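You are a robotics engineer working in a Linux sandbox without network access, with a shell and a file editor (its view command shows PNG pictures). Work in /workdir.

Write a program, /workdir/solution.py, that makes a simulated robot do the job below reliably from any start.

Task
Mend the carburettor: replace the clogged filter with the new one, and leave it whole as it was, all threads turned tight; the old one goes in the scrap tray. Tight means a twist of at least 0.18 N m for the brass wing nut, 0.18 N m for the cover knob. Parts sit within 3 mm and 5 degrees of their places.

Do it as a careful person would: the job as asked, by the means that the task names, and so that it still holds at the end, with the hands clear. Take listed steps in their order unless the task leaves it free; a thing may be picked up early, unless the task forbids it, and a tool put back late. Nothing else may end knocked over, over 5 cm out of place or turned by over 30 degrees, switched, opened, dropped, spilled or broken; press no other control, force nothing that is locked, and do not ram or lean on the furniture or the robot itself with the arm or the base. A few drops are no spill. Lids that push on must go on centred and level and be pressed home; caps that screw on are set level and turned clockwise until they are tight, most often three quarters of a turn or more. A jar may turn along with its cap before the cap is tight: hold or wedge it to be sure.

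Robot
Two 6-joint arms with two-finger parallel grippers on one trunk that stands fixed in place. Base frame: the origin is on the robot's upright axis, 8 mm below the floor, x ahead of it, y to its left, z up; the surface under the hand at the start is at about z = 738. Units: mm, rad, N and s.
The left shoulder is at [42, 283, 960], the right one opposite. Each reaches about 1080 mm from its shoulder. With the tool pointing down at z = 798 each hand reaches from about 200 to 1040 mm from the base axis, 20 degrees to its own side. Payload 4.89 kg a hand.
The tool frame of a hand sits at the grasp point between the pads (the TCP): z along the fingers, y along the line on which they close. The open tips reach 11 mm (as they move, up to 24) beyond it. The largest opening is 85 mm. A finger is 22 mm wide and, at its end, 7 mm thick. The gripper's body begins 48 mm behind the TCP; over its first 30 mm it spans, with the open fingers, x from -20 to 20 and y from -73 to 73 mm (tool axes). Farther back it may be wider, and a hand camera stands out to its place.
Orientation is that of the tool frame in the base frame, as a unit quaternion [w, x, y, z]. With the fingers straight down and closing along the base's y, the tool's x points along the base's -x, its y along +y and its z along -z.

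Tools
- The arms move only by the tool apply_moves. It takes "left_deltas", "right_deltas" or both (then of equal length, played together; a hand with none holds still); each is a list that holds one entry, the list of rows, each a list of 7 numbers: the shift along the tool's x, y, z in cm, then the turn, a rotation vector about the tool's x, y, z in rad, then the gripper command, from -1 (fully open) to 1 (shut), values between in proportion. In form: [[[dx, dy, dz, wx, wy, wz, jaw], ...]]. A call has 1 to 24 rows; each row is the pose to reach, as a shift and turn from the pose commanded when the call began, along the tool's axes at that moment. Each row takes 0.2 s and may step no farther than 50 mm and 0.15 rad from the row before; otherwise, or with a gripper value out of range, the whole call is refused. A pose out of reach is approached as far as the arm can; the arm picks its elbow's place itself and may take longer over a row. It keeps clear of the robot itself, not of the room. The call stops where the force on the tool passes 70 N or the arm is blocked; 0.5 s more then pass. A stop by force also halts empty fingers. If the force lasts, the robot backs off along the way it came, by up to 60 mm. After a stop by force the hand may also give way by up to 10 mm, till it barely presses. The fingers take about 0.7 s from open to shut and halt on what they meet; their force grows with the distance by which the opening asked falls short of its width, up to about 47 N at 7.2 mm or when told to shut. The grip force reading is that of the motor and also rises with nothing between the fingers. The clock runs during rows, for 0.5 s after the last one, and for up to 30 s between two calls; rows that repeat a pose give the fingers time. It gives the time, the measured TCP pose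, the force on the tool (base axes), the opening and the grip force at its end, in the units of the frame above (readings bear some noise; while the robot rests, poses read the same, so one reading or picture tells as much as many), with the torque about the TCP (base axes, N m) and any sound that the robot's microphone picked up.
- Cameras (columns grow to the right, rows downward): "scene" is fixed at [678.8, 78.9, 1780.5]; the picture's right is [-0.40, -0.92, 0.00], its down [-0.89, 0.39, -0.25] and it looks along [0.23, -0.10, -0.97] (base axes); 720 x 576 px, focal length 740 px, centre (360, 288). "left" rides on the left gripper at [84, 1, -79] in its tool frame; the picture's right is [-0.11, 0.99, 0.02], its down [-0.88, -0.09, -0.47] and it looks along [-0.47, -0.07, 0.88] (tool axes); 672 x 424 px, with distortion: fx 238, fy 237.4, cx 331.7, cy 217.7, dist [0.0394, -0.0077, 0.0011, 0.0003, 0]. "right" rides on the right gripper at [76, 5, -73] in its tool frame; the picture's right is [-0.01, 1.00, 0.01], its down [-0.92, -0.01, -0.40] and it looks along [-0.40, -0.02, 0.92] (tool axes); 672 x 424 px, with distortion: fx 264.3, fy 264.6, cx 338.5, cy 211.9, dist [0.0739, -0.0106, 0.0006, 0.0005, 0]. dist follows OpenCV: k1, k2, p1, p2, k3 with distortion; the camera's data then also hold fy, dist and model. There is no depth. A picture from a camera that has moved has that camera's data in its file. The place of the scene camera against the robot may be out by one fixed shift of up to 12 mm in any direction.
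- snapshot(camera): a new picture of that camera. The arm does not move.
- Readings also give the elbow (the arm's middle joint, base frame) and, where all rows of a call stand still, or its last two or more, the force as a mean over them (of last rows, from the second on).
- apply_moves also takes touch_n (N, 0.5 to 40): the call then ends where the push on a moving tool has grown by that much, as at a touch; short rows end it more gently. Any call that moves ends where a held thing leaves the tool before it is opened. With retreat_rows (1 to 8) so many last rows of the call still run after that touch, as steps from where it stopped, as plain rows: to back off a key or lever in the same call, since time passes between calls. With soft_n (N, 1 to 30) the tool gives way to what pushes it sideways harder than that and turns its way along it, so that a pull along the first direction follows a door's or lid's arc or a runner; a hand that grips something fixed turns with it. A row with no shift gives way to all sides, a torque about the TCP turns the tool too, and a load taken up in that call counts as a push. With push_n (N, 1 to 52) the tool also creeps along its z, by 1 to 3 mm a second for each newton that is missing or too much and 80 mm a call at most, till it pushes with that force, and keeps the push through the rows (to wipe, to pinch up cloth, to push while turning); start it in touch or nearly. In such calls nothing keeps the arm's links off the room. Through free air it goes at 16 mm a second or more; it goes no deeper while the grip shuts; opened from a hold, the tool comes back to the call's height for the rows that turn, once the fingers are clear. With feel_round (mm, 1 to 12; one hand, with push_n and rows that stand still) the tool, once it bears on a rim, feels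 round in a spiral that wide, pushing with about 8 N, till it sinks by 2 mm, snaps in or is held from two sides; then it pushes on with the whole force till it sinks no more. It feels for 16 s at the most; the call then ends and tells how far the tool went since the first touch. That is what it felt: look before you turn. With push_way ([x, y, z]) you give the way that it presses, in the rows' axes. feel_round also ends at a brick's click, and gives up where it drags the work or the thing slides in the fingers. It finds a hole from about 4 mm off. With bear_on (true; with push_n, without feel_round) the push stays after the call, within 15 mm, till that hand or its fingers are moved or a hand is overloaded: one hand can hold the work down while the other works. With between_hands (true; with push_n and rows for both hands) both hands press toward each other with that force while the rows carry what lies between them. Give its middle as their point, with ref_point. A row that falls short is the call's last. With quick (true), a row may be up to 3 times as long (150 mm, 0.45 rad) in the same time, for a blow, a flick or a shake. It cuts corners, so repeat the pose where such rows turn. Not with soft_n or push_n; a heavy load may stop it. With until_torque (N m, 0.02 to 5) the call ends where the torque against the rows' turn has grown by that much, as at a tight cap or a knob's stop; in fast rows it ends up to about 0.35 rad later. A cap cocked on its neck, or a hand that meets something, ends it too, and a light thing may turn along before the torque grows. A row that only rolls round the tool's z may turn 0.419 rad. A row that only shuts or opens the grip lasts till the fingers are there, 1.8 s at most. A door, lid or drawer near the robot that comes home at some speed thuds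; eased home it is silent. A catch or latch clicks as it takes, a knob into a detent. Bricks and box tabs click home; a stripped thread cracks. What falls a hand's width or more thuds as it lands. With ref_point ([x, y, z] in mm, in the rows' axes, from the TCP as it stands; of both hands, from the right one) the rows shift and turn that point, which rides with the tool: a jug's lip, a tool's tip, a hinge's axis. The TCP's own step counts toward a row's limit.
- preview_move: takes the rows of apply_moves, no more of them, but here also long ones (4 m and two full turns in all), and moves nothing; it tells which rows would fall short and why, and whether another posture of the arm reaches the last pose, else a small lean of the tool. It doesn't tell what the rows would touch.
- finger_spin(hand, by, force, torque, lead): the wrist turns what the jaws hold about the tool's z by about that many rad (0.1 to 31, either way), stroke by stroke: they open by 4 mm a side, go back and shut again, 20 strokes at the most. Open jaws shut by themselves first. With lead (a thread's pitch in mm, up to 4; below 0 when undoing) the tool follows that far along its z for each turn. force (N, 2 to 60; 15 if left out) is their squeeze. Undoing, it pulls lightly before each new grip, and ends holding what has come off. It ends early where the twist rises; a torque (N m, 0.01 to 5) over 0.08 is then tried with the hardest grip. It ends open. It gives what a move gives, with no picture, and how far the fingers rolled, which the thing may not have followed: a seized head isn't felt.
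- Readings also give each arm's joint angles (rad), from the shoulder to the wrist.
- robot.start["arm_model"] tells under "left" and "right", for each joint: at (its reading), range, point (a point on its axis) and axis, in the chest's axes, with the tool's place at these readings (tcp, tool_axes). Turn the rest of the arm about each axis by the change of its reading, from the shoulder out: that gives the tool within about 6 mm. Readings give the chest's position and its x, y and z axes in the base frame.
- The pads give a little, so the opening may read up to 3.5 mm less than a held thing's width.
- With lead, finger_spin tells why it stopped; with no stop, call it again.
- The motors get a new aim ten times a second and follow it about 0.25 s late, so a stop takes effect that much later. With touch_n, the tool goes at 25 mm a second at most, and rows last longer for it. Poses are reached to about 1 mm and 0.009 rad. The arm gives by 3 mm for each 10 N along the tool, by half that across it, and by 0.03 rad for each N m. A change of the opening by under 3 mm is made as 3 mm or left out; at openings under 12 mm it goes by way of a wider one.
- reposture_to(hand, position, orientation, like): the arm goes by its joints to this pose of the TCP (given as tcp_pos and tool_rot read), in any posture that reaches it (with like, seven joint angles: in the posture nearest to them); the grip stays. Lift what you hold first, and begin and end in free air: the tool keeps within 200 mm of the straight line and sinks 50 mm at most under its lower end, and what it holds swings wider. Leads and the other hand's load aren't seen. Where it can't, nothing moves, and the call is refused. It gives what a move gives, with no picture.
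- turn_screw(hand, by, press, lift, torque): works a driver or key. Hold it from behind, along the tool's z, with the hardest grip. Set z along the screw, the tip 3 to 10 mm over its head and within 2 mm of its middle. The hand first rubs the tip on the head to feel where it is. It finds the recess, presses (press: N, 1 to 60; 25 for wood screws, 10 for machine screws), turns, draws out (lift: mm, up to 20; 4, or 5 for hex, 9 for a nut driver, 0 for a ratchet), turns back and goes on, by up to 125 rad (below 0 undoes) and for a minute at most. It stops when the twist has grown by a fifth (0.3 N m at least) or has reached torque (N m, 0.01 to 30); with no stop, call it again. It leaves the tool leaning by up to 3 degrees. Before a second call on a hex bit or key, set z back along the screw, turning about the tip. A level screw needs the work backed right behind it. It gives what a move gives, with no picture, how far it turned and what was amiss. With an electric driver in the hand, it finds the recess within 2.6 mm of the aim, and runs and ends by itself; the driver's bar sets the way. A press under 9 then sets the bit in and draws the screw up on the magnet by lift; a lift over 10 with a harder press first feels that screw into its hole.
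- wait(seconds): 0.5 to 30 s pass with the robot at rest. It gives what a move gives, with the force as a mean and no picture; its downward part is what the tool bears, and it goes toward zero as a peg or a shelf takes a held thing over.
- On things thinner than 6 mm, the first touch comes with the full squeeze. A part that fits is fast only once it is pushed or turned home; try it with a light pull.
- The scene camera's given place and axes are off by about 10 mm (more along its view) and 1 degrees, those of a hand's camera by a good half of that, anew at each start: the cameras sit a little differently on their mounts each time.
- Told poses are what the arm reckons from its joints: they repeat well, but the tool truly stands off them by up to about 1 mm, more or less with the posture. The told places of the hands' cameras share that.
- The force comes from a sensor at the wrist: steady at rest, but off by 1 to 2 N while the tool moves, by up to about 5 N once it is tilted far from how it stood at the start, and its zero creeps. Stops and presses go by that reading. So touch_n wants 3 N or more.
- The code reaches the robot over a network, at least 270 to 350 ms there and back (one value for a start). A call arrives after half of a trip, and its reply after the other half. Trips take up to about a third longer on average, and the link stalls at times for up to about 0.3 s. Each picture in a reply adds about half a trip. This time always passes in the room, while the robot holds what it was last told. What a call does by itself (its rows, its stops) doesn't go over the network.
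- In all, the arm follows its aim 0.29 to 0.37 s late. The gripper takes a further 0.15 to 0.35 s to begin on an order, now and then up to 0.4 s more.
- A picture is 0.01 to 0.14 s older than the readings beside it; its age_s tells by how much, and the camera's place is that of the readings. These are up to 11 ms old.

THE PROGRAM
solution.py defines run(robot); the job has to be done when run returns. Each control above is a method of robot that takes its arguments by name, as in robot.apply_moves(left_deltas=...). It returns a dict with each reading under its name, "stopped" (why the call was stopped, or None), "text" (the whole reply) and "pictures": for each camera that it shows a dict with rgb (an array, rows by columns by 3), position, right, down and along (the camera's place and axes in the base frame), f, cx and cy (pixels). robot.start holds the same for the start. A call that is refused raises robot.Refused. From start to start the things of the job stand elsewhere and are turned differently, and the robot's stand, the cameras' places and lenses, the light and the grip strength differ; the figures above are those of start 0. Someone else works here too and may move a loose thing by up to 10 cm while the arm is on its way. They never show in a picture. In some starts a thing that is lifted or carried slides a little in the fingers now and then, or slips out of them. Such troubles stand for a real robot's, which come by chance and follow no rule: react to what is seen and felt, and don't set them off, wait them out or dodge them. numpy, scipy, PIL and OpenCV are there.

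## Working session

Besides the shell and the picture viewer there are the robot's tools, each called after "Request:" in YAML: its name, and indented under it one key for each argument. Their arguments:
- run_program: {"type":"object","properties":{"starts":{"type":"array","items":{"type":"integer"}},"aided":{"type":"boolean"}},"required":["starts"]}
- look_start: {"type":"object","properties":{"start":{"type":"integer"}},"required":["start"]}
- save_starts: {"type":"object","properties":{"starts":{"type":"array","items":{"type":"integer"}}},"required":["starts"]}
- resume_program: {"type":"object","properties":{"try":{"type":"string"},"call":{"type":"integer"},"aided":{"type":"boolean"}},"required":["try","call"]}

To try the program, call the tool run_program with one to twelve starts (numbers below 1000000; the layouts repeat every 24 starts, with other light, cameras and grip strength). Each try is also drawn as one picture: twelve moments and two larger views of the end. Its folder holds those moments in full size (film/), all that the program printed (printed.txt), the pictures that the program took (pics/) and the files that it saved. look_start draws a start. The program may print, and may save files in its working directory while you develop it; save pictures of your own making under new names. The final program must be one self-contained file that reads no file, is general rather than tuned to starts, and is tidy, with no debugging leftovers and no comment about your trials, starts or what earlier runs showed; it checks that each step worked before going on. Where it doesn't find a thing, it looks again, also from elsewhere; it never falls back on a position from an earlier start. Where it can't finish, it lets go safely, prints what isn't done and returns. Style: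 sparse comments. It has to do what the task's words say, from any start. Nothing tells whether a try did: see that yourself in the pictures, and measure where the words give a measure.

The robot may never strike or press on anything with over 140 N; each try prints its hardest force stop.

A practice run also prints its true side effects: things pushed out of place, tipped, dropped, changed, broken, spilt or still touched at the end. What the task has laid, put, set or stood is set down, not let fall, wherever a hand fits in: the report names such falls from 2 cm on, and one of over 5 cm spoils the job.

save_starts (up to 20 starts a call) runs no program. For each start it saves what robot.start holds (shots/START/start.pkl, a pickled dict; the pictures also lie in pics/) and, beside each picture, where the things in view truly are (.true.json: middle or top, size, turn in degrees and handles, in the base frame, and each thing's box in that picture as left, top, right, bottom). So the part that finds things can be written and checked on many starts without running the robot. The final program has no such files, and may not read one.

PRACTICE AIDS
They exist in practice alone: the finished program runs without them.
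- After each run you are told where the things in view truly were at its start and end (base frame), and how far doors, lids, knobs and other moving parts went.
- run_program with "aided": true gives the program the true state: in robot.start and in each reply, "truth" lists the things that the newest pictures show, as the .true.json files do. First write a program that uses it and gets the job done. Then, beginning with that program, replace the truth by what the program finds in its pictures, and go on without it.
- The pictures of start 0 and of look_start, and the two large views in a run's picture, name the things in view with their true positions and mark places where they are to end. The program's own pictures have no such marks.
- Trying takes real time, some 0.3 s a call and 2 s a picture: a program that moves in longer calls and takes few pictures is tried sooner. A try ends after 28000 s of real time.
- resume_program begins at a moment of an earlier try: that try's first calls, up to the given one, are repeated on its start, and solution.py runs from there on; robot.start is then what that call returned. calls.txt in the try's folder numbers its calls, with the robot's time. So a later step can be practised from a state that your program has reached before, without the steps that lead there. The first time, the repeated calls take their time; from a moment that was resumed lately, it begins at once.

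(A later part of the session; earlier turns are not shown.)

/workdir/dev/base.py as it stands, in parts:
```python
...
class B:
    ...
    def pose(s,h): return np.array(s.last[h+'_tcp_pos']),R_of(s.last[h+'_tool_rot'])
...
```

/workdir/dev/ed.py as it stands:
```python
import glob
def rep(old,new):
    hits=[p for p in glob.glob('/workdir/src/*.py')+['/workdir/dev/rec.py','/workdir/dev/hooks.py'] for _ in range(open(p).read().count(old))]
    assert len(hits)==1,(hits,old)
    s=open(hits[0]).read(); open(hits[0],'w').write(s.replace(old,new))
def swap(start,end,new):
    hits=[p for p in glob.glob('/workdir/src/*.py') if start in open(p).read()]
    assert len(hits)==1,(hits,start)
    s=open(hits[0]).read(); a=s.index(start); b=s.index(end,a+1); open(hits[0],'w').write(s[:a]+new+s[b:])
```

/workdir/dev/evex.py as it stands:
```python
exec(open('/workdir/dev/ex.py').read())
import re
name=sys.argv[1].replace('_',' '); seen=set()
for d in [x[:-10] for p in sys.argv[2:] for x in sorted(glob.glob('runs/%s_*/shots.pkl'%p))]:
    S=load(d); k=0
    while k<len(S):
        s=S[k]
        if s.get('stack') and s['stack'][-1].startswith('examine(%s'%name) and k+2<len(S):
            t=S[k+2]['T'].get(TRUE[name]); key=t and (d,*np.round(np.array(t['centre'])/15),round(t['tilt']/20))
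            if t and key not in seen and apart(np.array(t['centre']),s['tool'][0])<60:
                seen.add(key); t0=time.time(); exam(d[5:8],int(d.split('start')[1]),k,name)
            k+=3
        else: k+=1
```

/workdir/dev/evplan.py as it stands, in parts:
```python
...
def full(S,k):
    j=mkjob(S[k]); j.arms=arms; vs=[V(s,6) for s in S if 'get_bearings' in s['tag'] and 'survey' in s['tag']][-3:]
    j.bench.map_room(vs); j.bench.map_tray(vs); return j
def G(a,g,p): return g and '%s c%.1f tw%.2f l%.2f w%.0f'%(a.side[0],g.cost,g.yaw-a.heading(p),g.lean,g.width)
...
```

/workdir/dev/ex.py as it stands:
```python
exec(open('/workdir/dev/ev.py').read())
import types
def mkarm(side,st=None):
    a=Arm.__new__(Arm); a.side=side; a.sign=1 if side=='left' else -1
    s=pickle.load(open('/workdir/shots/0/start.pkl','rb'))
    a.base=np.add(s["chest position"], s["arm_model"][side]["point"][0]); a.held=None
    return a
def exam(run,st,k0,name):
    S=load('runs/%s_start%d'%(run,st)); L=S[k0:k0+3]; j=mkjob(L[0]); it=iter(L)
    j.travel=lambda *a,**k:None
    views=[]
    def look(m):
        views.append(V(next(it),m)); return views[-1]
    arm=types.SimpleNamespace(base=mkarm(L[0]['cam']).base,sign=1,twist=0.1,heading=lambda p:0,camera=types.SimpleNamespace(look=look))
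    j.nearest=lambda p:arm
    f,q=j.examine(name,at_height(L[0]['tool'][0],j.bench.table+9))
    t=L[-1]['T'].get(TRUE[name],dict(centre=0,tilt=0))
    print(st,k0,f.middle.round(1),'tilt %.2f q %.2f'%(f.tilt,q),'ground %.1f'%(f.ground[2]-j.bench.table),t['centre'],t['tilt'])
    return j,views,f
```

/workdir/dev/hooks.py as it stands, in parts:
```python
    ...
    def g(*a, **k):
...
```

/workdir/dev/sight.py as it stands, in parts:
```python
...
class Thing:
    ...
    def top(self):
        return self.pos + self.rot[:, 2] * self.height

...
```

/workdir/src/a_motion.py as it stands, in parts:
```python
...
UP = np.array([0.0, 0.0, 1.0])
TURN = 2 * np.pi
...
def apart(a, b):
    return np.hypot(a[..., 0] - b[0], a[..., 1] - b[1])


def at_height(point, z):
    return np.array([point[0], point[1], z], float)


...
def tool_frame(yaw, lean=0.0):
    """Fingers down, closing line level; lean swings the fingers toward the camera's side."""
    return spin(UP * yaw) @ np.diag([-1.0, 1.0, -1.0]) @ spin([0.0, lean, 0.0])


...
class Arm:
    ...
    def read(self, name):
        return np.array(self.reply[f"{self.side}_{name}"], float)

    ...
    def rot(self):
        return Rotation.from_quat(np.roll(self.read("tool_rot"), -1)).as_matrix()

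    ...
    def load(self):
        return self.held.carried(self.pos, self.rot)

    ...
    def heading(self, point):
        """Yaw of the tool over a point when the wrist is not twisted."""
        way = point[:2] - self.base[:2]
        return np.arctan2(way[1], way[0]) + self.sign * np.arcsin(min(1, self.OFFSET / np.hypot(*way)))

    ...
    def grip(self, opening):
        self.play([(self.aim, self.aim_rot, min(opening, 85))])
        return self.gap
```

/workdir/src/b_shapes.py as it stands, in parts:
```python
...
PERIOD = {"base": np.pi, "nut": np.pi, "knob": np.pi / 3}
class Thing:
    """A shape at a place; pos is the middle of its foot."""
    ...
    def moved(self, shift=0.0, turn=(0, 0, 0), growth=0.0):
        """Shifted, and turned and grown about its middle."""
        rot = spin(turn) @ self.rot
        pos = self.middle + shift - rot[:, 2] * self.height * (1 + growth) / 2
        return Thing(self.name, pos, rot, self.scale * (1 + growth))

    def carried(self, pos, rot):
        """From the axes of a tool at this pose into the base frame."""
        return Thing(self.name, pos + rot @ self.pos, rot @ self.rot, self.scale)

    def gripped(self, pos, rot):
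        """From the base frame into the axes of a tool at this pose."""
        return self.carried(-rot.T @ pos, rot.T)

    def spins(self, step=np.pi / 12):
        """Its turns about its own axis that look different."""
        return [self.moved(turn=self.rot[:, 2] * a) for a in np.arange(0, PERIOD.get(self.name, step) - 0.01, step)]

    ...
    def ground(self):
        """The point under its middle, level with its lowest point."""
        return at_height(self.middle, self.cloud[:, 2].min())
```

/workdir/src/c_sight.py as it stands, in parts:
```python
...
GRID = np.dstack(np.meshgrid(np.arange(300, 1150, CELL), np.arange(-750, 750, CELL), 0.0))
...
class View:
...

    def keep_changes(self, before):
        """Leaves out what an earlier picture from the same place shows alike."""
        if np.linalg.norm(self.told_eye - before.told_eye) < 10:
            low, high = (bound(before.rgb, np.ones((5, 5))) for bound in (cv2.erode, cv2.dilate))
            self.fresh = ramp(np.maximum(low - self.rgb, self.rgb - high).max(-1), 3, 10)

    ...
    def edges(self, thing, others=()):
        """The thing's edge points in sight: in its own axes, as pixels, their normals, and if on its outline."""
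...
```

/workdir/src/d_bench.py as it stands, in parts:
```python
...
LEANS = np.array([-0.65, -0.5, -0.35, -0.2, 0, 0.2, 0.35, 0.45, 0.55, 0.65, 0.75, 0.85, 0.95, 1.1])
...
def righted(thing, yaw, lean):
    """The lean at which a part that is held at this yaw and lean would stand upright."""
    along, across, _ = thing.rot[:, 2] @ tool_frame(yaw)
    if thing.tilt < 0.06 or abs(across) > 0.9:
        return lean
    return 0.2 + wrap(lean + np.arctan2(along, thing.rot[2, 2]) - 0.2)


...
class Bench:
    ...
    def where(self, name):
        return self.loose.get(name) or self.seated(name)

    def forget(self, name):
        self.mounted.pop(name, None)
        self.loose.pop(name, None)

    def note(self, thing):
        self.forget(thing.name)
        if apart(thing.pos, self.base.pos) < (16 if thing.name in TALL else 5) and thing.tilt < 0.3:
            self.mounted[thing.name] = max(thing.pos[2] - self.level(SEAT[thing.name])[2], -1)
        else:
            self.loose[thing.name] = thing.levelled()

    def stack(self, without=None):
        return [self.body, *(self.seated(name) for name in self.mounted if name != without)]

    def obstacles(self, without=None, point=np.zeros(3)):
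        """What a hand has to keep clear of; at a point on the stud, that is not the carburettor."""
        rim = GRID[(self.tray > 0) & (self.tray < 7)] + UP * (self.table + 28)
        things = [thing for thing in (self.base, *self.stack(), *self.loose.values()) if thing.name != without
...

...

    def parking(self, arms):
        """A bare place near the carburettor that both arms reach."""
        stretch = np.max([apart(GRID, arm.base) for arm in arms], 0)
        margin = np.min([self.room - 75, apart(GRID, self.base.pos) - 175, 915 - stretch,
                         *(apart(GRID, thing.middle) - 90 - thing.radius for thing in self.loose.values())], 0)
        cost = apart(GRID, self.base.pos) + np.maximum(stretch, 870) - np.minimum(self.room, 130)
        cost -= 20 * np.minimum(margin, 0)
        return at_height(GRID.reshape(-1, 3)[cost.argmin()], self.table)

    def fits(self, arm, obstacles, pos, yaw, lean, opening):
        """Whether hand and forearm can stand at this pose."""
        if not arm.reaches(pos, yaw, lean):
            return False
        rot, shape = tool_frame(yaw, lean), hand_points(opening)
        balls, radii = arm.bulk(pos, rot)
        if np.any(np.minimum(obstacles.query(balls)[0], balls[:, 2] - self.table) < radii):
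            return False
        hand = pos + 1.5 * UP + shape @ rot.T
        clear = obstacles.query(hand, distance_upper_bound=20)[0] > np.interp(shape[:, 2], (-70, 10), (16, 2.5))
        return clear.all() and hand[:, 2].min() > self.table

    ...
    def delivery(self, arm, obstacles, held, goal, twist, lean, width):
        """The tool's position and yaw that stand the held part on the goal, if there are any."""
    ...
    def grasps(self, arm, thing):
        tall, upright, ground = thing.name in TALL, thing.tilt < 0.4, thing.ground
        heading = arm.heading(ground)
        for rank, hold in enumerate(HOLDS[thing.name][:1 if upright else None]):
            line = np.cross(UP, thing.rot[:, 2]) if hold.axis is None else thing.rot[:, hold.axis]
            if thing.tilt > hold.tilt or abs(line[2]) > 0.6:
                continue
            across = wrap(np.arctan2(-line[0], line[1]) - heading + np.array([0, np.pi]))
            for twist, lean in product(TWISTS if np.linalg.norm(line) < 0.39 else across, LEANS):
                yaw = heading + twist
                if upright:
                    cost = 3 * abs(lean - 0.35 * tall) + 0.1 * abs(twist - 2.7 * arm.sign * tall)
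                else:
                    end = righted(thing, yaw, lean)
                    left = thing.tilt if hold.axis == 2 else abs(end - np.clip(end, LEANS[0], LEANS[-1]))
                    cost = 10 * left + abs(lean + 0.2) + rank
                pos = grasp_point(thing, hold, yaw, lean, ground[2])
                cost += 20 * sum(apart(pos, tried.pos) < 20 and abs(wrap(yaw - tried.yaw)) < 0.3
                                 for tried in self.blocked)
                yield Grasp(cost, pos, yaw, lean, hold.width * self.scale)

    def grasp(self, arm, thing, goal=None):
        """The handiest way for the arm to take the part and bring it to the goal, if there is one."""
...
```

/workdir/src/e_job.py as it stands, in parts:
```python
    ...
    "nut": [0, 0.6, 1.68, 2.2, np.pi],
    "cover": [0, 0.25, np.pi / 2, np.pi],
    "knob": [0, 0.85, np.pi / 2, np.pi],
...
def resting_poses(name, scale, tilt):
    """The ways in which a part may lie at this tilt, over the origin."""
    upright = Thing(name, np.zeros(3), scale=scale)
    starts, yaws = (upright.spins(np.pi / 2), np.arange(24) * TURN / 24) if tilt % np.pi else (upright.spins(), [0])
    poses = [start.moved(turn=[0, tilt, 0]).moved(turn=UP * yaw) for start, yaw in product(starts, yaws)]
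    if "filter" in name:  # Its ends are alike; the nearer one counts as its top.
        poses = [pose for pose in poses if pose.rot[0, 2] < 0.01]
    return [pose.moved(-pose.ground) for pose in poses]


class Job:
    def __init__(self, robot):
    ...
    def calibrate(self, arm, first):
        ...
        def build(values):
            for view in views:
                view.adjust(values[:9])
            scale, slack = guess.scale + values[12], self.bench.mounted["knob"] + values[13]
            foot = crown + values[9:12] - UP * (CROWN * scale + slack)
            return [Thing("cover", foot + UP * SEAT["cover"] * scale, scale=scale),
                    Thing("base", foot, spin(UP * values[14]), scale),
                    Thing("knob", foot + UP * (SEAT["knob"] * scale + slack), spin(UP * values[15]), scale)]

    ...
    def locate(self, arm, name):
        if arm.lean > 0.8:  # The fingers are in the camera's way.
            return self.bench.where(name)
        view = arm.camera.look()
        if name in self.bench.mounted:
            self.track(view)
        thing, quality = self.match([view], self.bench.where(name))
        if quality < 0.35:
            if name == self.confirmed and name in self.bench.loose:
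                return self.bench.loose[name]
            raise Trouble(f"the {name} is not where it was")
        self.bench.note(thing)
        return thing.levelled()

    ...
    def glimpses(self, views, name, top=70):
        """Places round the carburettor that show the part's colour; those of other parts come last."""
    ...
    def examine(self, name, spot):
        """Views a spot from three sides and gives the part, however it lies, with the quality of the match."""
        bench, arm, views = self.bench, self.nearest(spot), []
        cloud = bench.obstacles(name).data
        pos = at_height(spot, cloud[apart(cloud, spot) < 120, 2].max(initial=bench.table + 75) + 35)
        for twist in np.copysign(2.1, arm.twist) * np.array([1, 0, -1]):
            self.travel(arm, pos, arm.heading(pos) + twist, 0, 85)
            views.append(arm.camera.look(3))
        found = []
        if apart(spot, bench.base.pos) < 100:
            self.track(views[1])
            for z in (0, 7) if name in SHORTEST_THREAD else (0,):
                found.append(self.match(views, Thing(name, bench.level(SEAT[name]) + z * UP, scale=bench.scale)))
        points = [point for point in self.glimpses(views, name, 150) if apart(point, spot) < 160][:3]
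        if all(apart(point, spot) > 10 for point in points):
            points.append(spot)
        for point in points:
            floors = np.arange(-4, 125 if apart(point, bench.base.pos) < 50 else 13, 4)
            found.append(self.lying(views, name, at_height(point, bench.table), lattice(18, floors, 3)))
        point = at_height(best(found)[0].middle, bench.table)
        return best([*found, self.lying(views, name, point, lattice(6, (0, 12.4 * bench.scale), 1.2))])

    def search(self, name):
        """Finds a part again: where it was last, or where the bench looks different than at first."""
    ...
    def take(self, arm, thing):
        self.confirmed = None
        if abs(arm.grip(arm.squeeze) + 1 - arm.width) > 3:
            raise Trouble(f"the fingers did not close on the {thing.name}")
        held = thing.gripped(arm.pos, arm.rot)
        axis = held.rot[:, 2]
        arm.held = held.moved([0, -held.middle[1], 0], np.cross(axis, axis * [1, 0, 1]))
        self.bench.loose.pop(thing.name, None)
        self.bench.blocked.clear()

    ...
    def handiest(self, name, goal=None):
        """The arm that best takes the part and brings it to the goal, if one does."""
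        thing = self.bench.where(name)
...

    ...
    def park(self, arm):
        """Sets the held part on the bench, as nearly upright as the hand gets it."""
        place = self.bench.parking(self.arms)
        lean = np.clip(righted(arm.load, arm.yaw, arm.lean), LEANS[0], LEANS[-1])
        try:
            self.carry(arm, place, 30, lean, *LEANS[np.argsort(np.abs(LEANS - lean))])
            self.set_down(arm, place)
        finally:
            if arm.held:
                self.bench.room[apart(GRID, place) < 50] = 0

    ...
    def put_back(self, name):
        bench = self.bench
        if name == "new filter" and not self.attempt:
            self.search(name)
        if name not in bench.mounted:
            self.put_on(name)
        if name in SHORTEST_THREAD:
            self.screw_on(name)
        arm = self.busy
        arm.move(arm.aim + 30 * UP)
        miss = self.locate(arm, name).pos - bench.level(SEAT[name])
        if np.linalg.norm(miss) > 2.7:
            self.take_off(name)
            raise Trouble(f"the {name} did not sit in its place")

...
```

View /tmp/a.png

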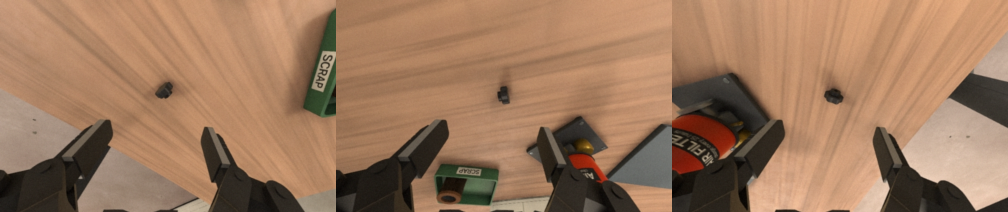

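```bash
cd /workdir && python - <<'E'
exec(open('dev/ed.py').read())
rep('"cover": [0, 0.25, np.pi / 2, np.pi],','"cover": [0, 0.25, np.pi / 2, 2.23, np.pi],')
swap("    upright = Thing(name, np.zeros(3)","    return [pose.moved(-pose.ground)",'''    upright = Thing(name, np.zeros(3), scale=scale)
    poses = upright.spins()
    if tilt % np.pi:
        poses = upright.spins(PERIOD.get(name, TURN) / 2)
    yaws = np.arange(24 if tilt % np.pi else 1) * TURN / 24
    poses = [pose.moved(turn=[0, tilt, 0]).moved(turn=UP * yaw) for pose, yaw in product(poses, yaws)]
    if "filter" in name and tilt > 1:  # Its ends are alike; the nearer one counts as its top.
        poses = [pose for pose in poses if pose.rot[0, 2] < 0.01]
''')
rep('''    def keep_changes(self''','''    def mask_edges(self, thing, others):
        for x, y in self.edges(thing, others)[1].round():
            cv2.circle(self.clear, (int(x), int(y)), 3, 0, -1)

    def keep_changes(self''')
rep('''        points = [point for point in self.glimpses(views, name, 150)''','''        for view in views:
            view.mask_edges(bench.base, bench.stack(name))
        points = [point for point in self.glimpses(views, name, 150)''')
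rep('''        if arm.lean > 0.8:  # The fingers are in the camera's way.
            return self.bench.where(name)
''','''        if arm.lean > 0.8 or self.bench.where(name).tilt > 0.4:  # A single look would tell less than the last search.
            return self.bench.where(name)
''')
rep('''        if name == "new filter" and not self.attempt:
''','''        if not self.attempt and (name == "new filter" or bench.where(name).tilt > 0.4):
''')
rep('''        if abs(arm.grip(arm.squeeze) + 1 - arm.width) > 3:
''','''        if not -4 < arm.grip(arm.squeeze) - arm.width < (2 if thing.tilt < 0.06 else 9):
''')
rep('''                    cost = 3 * abs(lean - 0.35 * tall) + 0.1 * abs(twist - 2.7 * arm.sign * tall)
''','''                    askew = abs(thing.rot[:, 2] @ tool_frame(yaw)[:, 1])
                    cost = 3 * abs(lean - 0.35 * tall) + 0.1 * abs(twist - 2.7 * arm.sign * tall) + 15 * askew
''')
swap("    def parking(self","    def fits(self",'''    def parking(self, arms, space=90):
        """A bare place near the carburettor that both arms reach, with this much space round it if it can be had."""
        stretch = np.max([apart(GRID, arm.base) for arm in arms], 0)
        free = np.min([apart(GRID, self.base.pos) - 85,
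                       *(apart(GRID, thing.middle) - thing.radius for thing in self.loose.values())], 0)
        cost = apart(GRID, self.base.pos) + np.maximum(stretch, 870) - np.minimum(self.room, 130)
        cost -= 4 * np.minimum(free, space) + 20 * np.min([self.room - 75, free - 90, 915 - stretch], 0, initial=0)
        return at_height(GRID.reshape(-1, 3)[cost.argmin()], self.table)

''')
rep('''        place = self.bench.parking(self.arms)
''','''        place = self.bench.parking(self.arms, 90 if arm.load.tilt < 1.8 else 150)
''')
E
export OMP_NUM_THREADS=1 OPENBLAS_NUM_THREADS=1
(for n in knob cover old_filter new_filter; do echo $n; timeout 500 python -u dev/evex.py $n 029; done > /tmp/o2.txt 2>&1 &)
cat > /tmp/k.py <<'E'
__name__='x'
exec(open('/workdir/dev/evplan.py').read())
j=full(load('runs/029_start98'),97); b=j.bench
for it in range(3):
    f=b.where('nut'); a=j.handiest('nut'); g=b.grasp(a,f); b.forget('nut'); place=b.parking(arms,150)
    held=f.gripped(g.pos,tool_frame(g.yaw,g.lean)); lean=np.clip(righted(f,g.yaw,g.lean),LEANS[0],LEANS[-1])
    for l in (lean,*LEANS[np.argsort(np.abs(LEANS-lean))]):
        p=b.delivery(a,b.obstacles(f.name,place),held,place,g.yaw-a.heading(f.pos),l,g.width)
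        if p: break
    e=held.carried(p[0],tool_frame(p[1],l)); print('  ',G(a,g,f.pos),'-> lean %.2f tw %.2f tilt %.2f gap %.1f'%(l,p[1]-a.heading(place),e.tilt,e.ground[2]-b.table),place)
    e=held.carried(p[0],tool_frame(p[1],g.lean)); b.note(e.moved(place-e.ground))
for a in (('027',75,31),('027',80,33)): exam(*a,'knob')
E
python /tmp/k.py; sleep 240; cat /tmp/o2.txt
```

```text
   l c1.5 tw-1.74 l0.00 w33 -> lean 0.95 tw -2.25 tilt 0.18 gap 1.3 [ 711.  -222.   726.6]
   r c1.8 tw0.16 l0.55 w33 -> lean -0.58 tw 0.16 tilt 0.00 gap 1.5 [ 711.  -222.   726.6]
   r c1.8 tw0.17 l0.55 w33 -> lean -0.58 tw 0.17 tilt 0.00 gap 1.5 [ 711.  -222.   726.6]
75 31 [713.4 -16.6 756.5] tilt 0.66 q 0.58 ground 9.6 [715.0, -16.0, 757.0] 0
80 33 [767.4  11.2 764.7] tilt 3.14 q 0.77 ground 14.2 [767.0, 12.0, 761.0] 180
knob
113 110 [726.9  67.8 735. ] tilt 3.13 q 0.99 ground 1.0 [754.0, 112.0, 734.0] 1
113 118 [755.8 114.6 740.9] tilt 1.56 q 0.74 ground 1.4 [756.0, 115.0, 740.0] 90
113 154 [755.7 114.6 733.7] tilt 0.04 q 0.97 ground -0.4 [756.0, 114.0, 734.0] 0
115 39 [795.5 158.9 735.2] tilt 2.82 q 0.84 ground 2.1 [795.0, 159.0, 734.0] 159
115 109 [ 624.8 -135.1  729.2] tilt 0.01 q 0.98 ground 0.0 [625.0, -135.0, 730.0] 0
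97 30 [759.5  94.  745.9] tilt 3.13 q 0.99 ground 1.1 [760.0, 94.0, 746.0] 180
97 43 [676.4  84.1 752.1] tilt 1.59 q 0.74 ground 0.2 [676.0, 84.0, 752.0] 90
98 174 [ 673.2 -154.2  736.4] tilt 3.13 q 0.98 ground 0.9 [673.0, -154.0, 735.0] 180
98 184 [741.2 -87.1 742.5] tilt 1.58 q 0.71 ground 0.7 [741.0, -87.0, 742.0] 90
98 193 [737.9 -84.2 735.3] tilt 0.02 q 0.99 ground -0.2 [738.0, -84.0, 735.0] 0
```

```bash
cd /workdir && sed -i "s/029_start98'),97/029_start98'),99/; /^for a in/d" /tmp/k.py && python /tmp/k.py; sleep 200; tail -n +12 /tmp/o2.txt; cat src/*.py > solution.py; python -m pyflakes solution.py; python -c "import solution"; awk 'length>120' solution.py
```

```text
   l c12.3 tw-1.76 l0.00 w33 -> lean 0.95 tw -2.25 tilt 1.26 gap 0.0 [ 711.  -222.   726.6]
   r c9.2 tw0.16 l0.85 w33 -> lean -0.65 tw 0.16 tilt 0.71 gap 0.0 [ 711.  -222.   726.6]
   r c9.2 tw0.17 l0.85 w33 -> lean -0.65 tw 0.17 tilt 0.71 gap 0.0 [ 711.  -222.   726.6]
99 34 [714.8  60.7 744.6] tilt 3.09 q 0.99 ground 0.5 [715.0, 61.0, 744.0] 180
cover
106 38 [705.5 177.4 777. ] tilt 2.23 q 0.51 ground 1.4 [706.0, 177.0, 777.0] 128
97 158 [ 624.1 -306.5  787.2] tilt 2.23 q 0.22 ground 11.7 [634.0, -294.0, 777.0] 128
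old_filter
112 51 [933.8 -30.6 747.5] tilt 0.00 q 0.76 ground -0.1 [934.0, -31.0, 748.0] 0
97 72 [ 939.1 -138.2  768.1] tilt 1.58 q 0.78 ground 4.7 [939.0, -139.0, 768.0] 90
97 80 [621.3  -5.8 764.4] tilt 1.58 q 0.84 ground 0.9 [622.0, -6.0, 765.0] 90
97 85 [617.7   7.7 760.1] tilt 0.01 q 0.74 ground 0.0 [618.0, 6.0, 766.0] 169
97 92 [621.8  -4.  759.9] tilt 0.01 q 0.73 ground -0.1 [622.0, -4.0, 761.0] 180
98 60 [ 885.9 -115.7  751. ] tilt 0.01 q 0.73 ground -0.2 [886.0, -115.0, 751.0] 0
new_filter
100 54 [884.8 351.7 769. ] tilt 0.00 q 0.80 ground 9.1 [885.0, 352.0, 769.0] 0
102 72 [969.1 361.7 754.2] tilt 0.00 q 0.81 ground 8.0 [969.0, 361.0, 755.0] 0
102 77 [952.2 188.  746. ] tilt 0.00 q 0.86 ground -0.2 [855.0, 137.0, 910.0] 11
110 55 [908.4 422.  759.9] tilt 0.00 q 0.77 ground 9.3 [908.0, 422.0, 760.0] 0
110 60 [901.  339.2 757.9] tilt 0.30 q 0.83 ground -0.2 [901.0, 339.0, 758.0] 17
110 75 [900.7 337.7 757.5] tilt 0.29 q 0.82 ground -0.2 [901.0, 337.0, 758.0] 16
110 85 [900.2 336.  757.7] tilt 0.27 q 0.79 ground 0.4 [900.0, 336.0, 757.0] 15
112 65 [954.1 345.8 756.9] tilt 0.01 q 0.75 ground 9.2 [954.0, 346.0, 758.0] 0
113 53 [789.9 398.  748.4] tilt 0.00 q 0.77 ground -0.4 [790.0, 398.0, 749.0] 0
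113 64 [662.8 386.8 752.7] tilt 1.57 q 0.77 ground 0.5 [663.0, 387.0, 752.0] 90
113 69 [736.3 -79.1 748.4] tilt 0.01 q 0.79 ground -0.5 [736.0, -79.0, 749.0] 0
115 71 [873.1 117.4 754.1] tilt 0.00 q 0.77 ground 9.0 [873.0, 117.0, 755.0] 0
python3.13: No module named pyflakes
```

Request:
run_program:
  starts: [200,201,202,203,204,205,206,207,208,209,210,211]

```text
start 200: the program ran to its end; ended at 1037 s after 505 calls; force stops 0; side effects: none; picture: runs/030_start200/film.png
truly, at the start (base frame, mm): mower carburettor middle [805.0, 77.0, 813.0], turned -77.0 degrees; new filter middle [895.0, 278.0, 774.0], turned -35.0 degrees; air filter cover middle [805.0, 77.0, 833.0], turned -77.0 degrees; cover knob middle [805.0, 77.0, 886.0], turned 63.0 degrees; scrap tray top [922.0, -118.0, 743.0], turned -66.0 degrees
truly, at the end (base frame, mm): mower carburettor middle [806.0, 77.0, 813.0], turned -77.0 degrees; air filter cover middle [806.0, 77.0, 833.0], turned -77.0 degrees; cover knob middle [806.0, 77.0, 884.0], turned -173.0 degrees; clogged filter middle [924.0, -119.0, 769.0], turned -91.0 degrees; scrap tray top [922.0, -118.0, 743.0], turned -66.0 degrees
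The filter is changed, both threads are tight, and the old filter is in the scrap tray.

start 201: the program ran to its end; ended at 977 s after 485 calls; force stops 0; side effects: none; picture: runs/030_start201/film.png
truly, at the start (base frame, mm): mower carburettor middle [808.0, 90.0, 792.0], turned -89.0 degrees; new filter middle [960.0, 319.0, 751.0], turned 173.0 degrees; air filter cover middle [808.0, 90.0, 812.0], turned -89.0 degrees; cover knob middle [808.0, 90.0, 861.0], turned -89.0 degrees; scrap tray top [923.0, -143.0, 727.0], turned -115.0 degrees
truly, at the end (base frame, mm): mower carburettor middle [806.0, 90.0, 792.0], turned -88.0 degrees; air filter cover middle [805.0, 90.0, 812.0], turned -86.0 degrees; cover knob middle [806.0, 90.0, 861.0], turned -35.0 degrees; clogged filter middle [924.0, -147.0, 751.0], turned -105.0 degrees; scrap tray top [923.0, -143.0, 727.0], turned -115.0 degrees
The filter is changed, both threads are tight, and the old filter is in the scrap tray.

start 202: the program ran to its end; ended at 1014 s after 472 calls; force stops 0; side effects: none; picture: runs/030_start202/film.png
truly, at the start (base frame, mm): mower carburettor middle [918.0, 169.0, 805.0], turned -118.0 degrees; new filter middle [799.0, 419.0, 770.0], turned -84.0 degrees; air filter cover middle [918.0, 169.0, 824.0], turned -118.0 degrees; cover knob middle [918.0, 169.0, 873.0], turned 86.0 degrees; scrap tray top [974.0, -120.0, 741.0], turned -76.0 degrees; air cleaner board middle [890.0, 434.0, 741.0], turned -90.0 degrees
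truly, at the end (base frame, mm): mower carburettor middle [915.0, 171.0, 805.0], turned -117.0 degrees; air filter cover middle [916.0, 171.0, 824.0], turned -117.0 degrees; cover knob middle [915.0, 171.0, 871.0], turned -87.0 degrees; clogged filter middle [978.0, -117.0, 765.0], turned -134.0 degrees; scrap tray top [974.0, -120.0, 741.0], turned -76.0 degrees
The filter is changed, both threads are tight, and the old filter is in the scrap tray.

start 203: the program ran to its end; ended at 911 s after 457 calls; force stops 0; side effects: none; picture: runs/030_start203/film.png
truly, at the start (base frame, mm): mower carburettor middle [837.0, 100.0, 795.0], turned -62.0 degrees; new filter middle [976.0, 335.0, 760.0], turned -63.0 degrees; air filter cover middle [837.0, 100.0, 814.0], turned -62.0 degrees; cover knob middle [837.0, 100.0, 861.0], turned -62.0 degrees; scrap tray top [892.0, -145.0, 732.0], turned -48.0 degrees; scrap tray middle [892.0, -145.0, 743.0], turned -48.0 degrees
truly, at the end (base frame, mm): mower carburettor middle [837.0, 100.0, 795.0], turned -62.0 degrees; air filter cover middle [838.0, 99.0, 814.0], turned -61.0 degrees; cover knob middle [837.0, 100.0, 861.0], turned 75.0 degrees; clogged filter middle [893.0, -144.0, 756.0], turned -78.0 degrees; scrap tray top [892.0, -145.0, 732.0], turned -48.0 degrees
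The filter is changed, both threads are tight, and the old filter is in the scrap tray.

start 204: the program ran to its end; ended at 1006 s after 492 calls; force stops 0; side effects: none; picture: runs/030_start204/film.png
truly, at the start (base frame, mm): mower carburettor middle [906.0, 167.0, 811.0], turned -5.0 degrees; new filter middle [869.0, 423.0, 770.0], turned -13.0 degrees; air filter cover middle [906.0, 167.0, 832.0], turned -5.0 degrees; cover knob middle [906.0, 167.0, 885.0], turned -5.0 degrees; scrap tray top [1011.0, -56.0, 738.0], turned -89.0 degrees
truly, at the end (base frame, mm): mower carburettor middle [906.0, 167.0, 811.0], turned -5.0 degrees; air filter cover middle [906.0, 167.0, 832.0], turned -8.0 degrees; cover knob middle [906.0, 167.0, 885.0], turned -82.0 degrees; clogged filter middle [997.0, -95.0, 765.0], turned -20.0 degrees; scrap tray top [1011.0, -56.0, 738.0], turned -89.0 degrees
Trouble: the plate slipped out of the fingers
The filter is changed, both threads are tight, and the old filter is in the scrap tray.

start 205: the program ran to its end; ended at 1019 s after 497 calls; force stops 0; side effects: none; picture: runs/030_start205/film.png
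truly, at the start (base frame, mm): mower carburettor middle [823.0, 157.0, 807.0], turned -128.0 degrees; new filter middle [788.0, 380.0, 769.0], turned 123.0 degrees; air filter cover middle [823.0, 157.0, 827.0], turned -128.0 degrees; cover knob middle [823.0, 157.0, 877.0], turned -128.0 degrees; scrap tray top [860.0, -85.0, 740.0], turned -114.0 degrees; air cleaner board middle [826.0, 453.0, 740.0], turned -92.0 degrees; scrap tray middle [860.0, -85.0, 750.0], turned -114.0 degrees
truly, at the end (base frame, mm): mower carburettor middle [823.0, 157.0, 807.0], turned -128.0 degrees; air filter cover middle [823.0, 157.0, 827.0], turned -128.0 degrees; cover knob middle [823.0, 157.0, 877.0], turned 30.0 degrees; clogged filter middle [864.0, -84.0, 765.0], turned -143.0 degrees; scrap tray top [860.0, -85.0, 740.0], turned -114.0 degrees
The filter is changed, both threads are tight, and the old filter is in the scrap tray.

start 206: the program ran to its end; ended at 1022 s after 485 calls; force stops 0; side effects: none; picture: runs/030_start206/film.png
truly, at the start (base frame, mm): mower carburettor middle [864.0, 186.0, 797.0], turned -65.0 degrees; new filter middle [908.0, 422.0, 760.0], turned -126.0 degrees; air filter cover middle [864.0, 186.0, 817.0], turned -65.0 degrees; cover knob middle [864.0, 186.0, 867.0], turned -65.0 degrees; scrap tray top [1001.0, -55.0, 729.0], turned -89.0 degrees
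truly, at the end (base frame, mm): mower carburettor middle [868.0, 186.0, 797.0], turned -68.0 degrees; air filter cover middle [867.0, 186.0, 817.0], turned -68.0 degrees; cover knob middle [868.0, 186.0, 867.0], turned -55.0 degrees; clogged filter middle [984.0, -77.0, 755.0], turned -82.0 degrees; scrap tray top [1001.0, -55.0, 729.0], turned -89.0 degrees
The filter is changed, both threads are tight, and the old filter is in the scrap tray.

start 207: the program ran to its end; ended at 940 s after 477 calls; force stops 0; side effects: none; picture: runs/030_start207/film.png
truly, at the start (base frame, mm): mower carburettor middle [756.0, -43.0, 807.0], turned -88.0 degrees; new filter middle [848.0, 254.0, 769.0], turned 45.0 degrees; air filter cover middle [756.0, -43.0, 828.0], turned -88.0 degrees; cover knob middle [756.0, -43.0, 880.0], turned -88.0 degrees; scrap tray top [844.0, -298.0, 737.0], turned -62.0 degrees; air cleaner board middle [867.0, 238.0, 738.0], turned -115.0 degrees
truly, at the end (base frame, mm): mower carburettor middle [755.0, -44.0, 807.0], turned -90.0 degrees; new filter middle [754.0, -44.0, 812.0], turned 20.0 degrees; air filter cover middle [755.0, -44.0, 828.0], turned -90.0 degrees; brass wing nut middle [755.0, -44.0, 855.0], turned -104.0 degrees; cover knob middle [755.0, -44.0, 880.0], turned -72.0 degrees; clogged filter middle [846.0, -301.0, 764.0], turned -107.0 degrees; scrap tray top [844.0, -298.0, 737.0], turned -62.0 degrees
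The filter is changed, both threads are tight, and the old filter is in the scrap tray.

start 208: the program ran to its end; ended at 1129 s after 558 calls; force stops 0; side effects: none; picture: runs/030_start208/film.png
truly, at the start (base frame, mm): mower carburettor middle [828.0, 96.0, 794.0], turned -79.0 degrees; new filter middle [954.0, 346.0, 758.0], turned 131.0 degrees; air filter cover middle [828.0, 96.0, 813.0], turned -79.0 degrees; cover knob middle [828.0, 96.0, 863.0], turned -84.0 degrees; scrap tray top [977.0, -141.0, 728.0], turned -74.0 degrees
truly, at the end (base frame, mm): mower carburettor middle [828.0, 96.0, 794.0], turned -79.0 degrees; air filter cover middle [828.0, 96.0, 813.0], turned -84.0 degrees; cover knob middle [828.0, 96.0, 862.0], turned -154.0 degrees; clogged filter middle [978.0, -139.0, 753.0], turned -95.0 degrees; scrap tray top [977.0, -141.0, 728.0], turned -74.0 degrees
Trouble: the carburettor has moved
Trouble: the plate is not where it was
The filter is changed, both threads are tight, and the old filter is in the scrap tray.

start 209: the program ran to its end; ended at 916 s after 566 calls; force stops 0; side effects: none; picture: runs/030_start209/film.png
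truly, at the start (base frame, mm): mower carburettor middle [909.0, 231.0, 791.0], turned -53.0 degrees; new filter middle [790.0, 398.0, 749.0], turned -140.0 degrees; air filter cover middle [909.0, 231.0, 809.0], turned -53.0 degrees; cover knob middle [909.0, 231.0, 855.0], turned -53.0 degrees; scrap tray top [1016.0, -29.0, 729.0], turned -110.0 degrees
truly, at the end (base frame, mm): mower carburettor middle [909.0, 231.0, 791.0], turned -53.0 degrees; new filter middle [790.0, 398.0, 749.0], turned -140.0 degrees; air filter cover middle [909.0, 231.0, 809.0], turned -53.0 degrees; cover knob middle [909.0, 231.0, 855.0], turned -53.0 degrees; scrap tray top [1016.0, -29.0, 729.0], turned -110.0 degrees
Trouble: the views of the carburettor do not agree
Trouble: the views of the carburettor do not agree
Trouble: the views of the carburettor do not agree
Trouble: the views of the carburettor do not agree
Trouble: the views of the carburettor do not agree
Trouble: the views of the carburettor do not agree
Trouble: the views of the carburettor do not agree
Trouble: the views of the carburettor do not agree
Trouble: the views of the carburettor do not agree
Not done: get bearings
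Not done: take off knob
Not done: take off cover
Not done: take off nut
Not done: take off plate
Not done: scrap old filter
Not done: put back new filter
Not done: put back plate
Not done: put back nut
Not done: put back cover
Not done: put back knob

start 210: the program ran to its end; ended at 1072 s after 516 calls; force stops 0; side effects: none; picture: runs/030_start210/film.png
truly, at the start (base frame, mm): mower carburettor middle [871.0, 108.0, 793.0], turned -70.0 degrees; new filter middle [984.0, 360.0, 758.0], turned 101.0 degrees; air filter cover middle [871.0, 108.0, 813.0], turned -70.0 degrees; cover knob middle [871.0, 108.0, 862.0], turned -150.0 degrees; scrap tray top [1031.0, -115.0, 727.0], turned -136.0 degrees
truly, at the end (base frame, mm): mower carburettor middle [872.0, 108.0, 793.0], turned -70.0 degrees; air filter cover middle [872.0, 108.0, 813.0], turned -70.0 degrees; cover knob middle [872.0, 108.0, 861.0], turned 163.0 degrees; clogged filter middle [1000.0, -123.0, 752.0], turned -85.0 degrees; scrap tray top [1031.0, -115.0, 727.0], turned -136.0 degrees
The filter is changed, both threads are tight, and the old filter is in the scrap tray.

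start 211: the program ran to its end; ended at 406 s after 252 calls; force stops 0; side effects: none; picture: runs/030_start211/film.png
truly, at the start (base frame, mm): mower carburettor middle [815.0, -95.0, 790.0], turned -72.0 degrees; new filter middle [873.0, 117.0, 755.0], turned 168.0 degrees; air filter cover middle [815.0, -95.0, 810.0], turned -72.0 degrees; cover knob middle [815.0, -95.0, 858.0], turned -72.0 degrees; scrap tray top [859.0, -389.0, 725.0], turned -110.0 degrees; scrap tray middle [859.0, -389.0, 735.0], turned -110.0 degrees
truly, at the end (base frame, mm): mower carburettor middle [815.0, -95.0, 790.0], turned -72.0 degrees; new filter middle [873.0, 117.0, 755.0], turned 168.0 degrees; air filter cover middle [815.0, -95.0, 810.0], turned -72.0 degrees; cover knob middle [815.0, -95.0, 858.0], turned -72.0 degrees; scrap tray top [859.0, -389.0, 725.0], turned -110.0 degrees
Trouble: the views of the carburettor do not agree
Trouble: the views of the carburettor do not agree
Trouble: the views of the carburettor do not agree
Trouble: the views of the carburettor do not agree
Trouble: the views of the carburettor do not agree
Trouble: the views of the carburettor do not agree
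Trouble: the views of the carburettor do not agree
Trouble: the views of the carburettor do not agree
Trouble: the views of the carburettor do not agree
Not done: get bearings
Not done: take off knob
Not done: take off cover
Not done: take off nut
Not done: take off plate
Not done: scrap old filter
Not done: put back new filter
Not done: put back plate
Not done: put back nut
Not done: put back cover
Not done: put back knob
```

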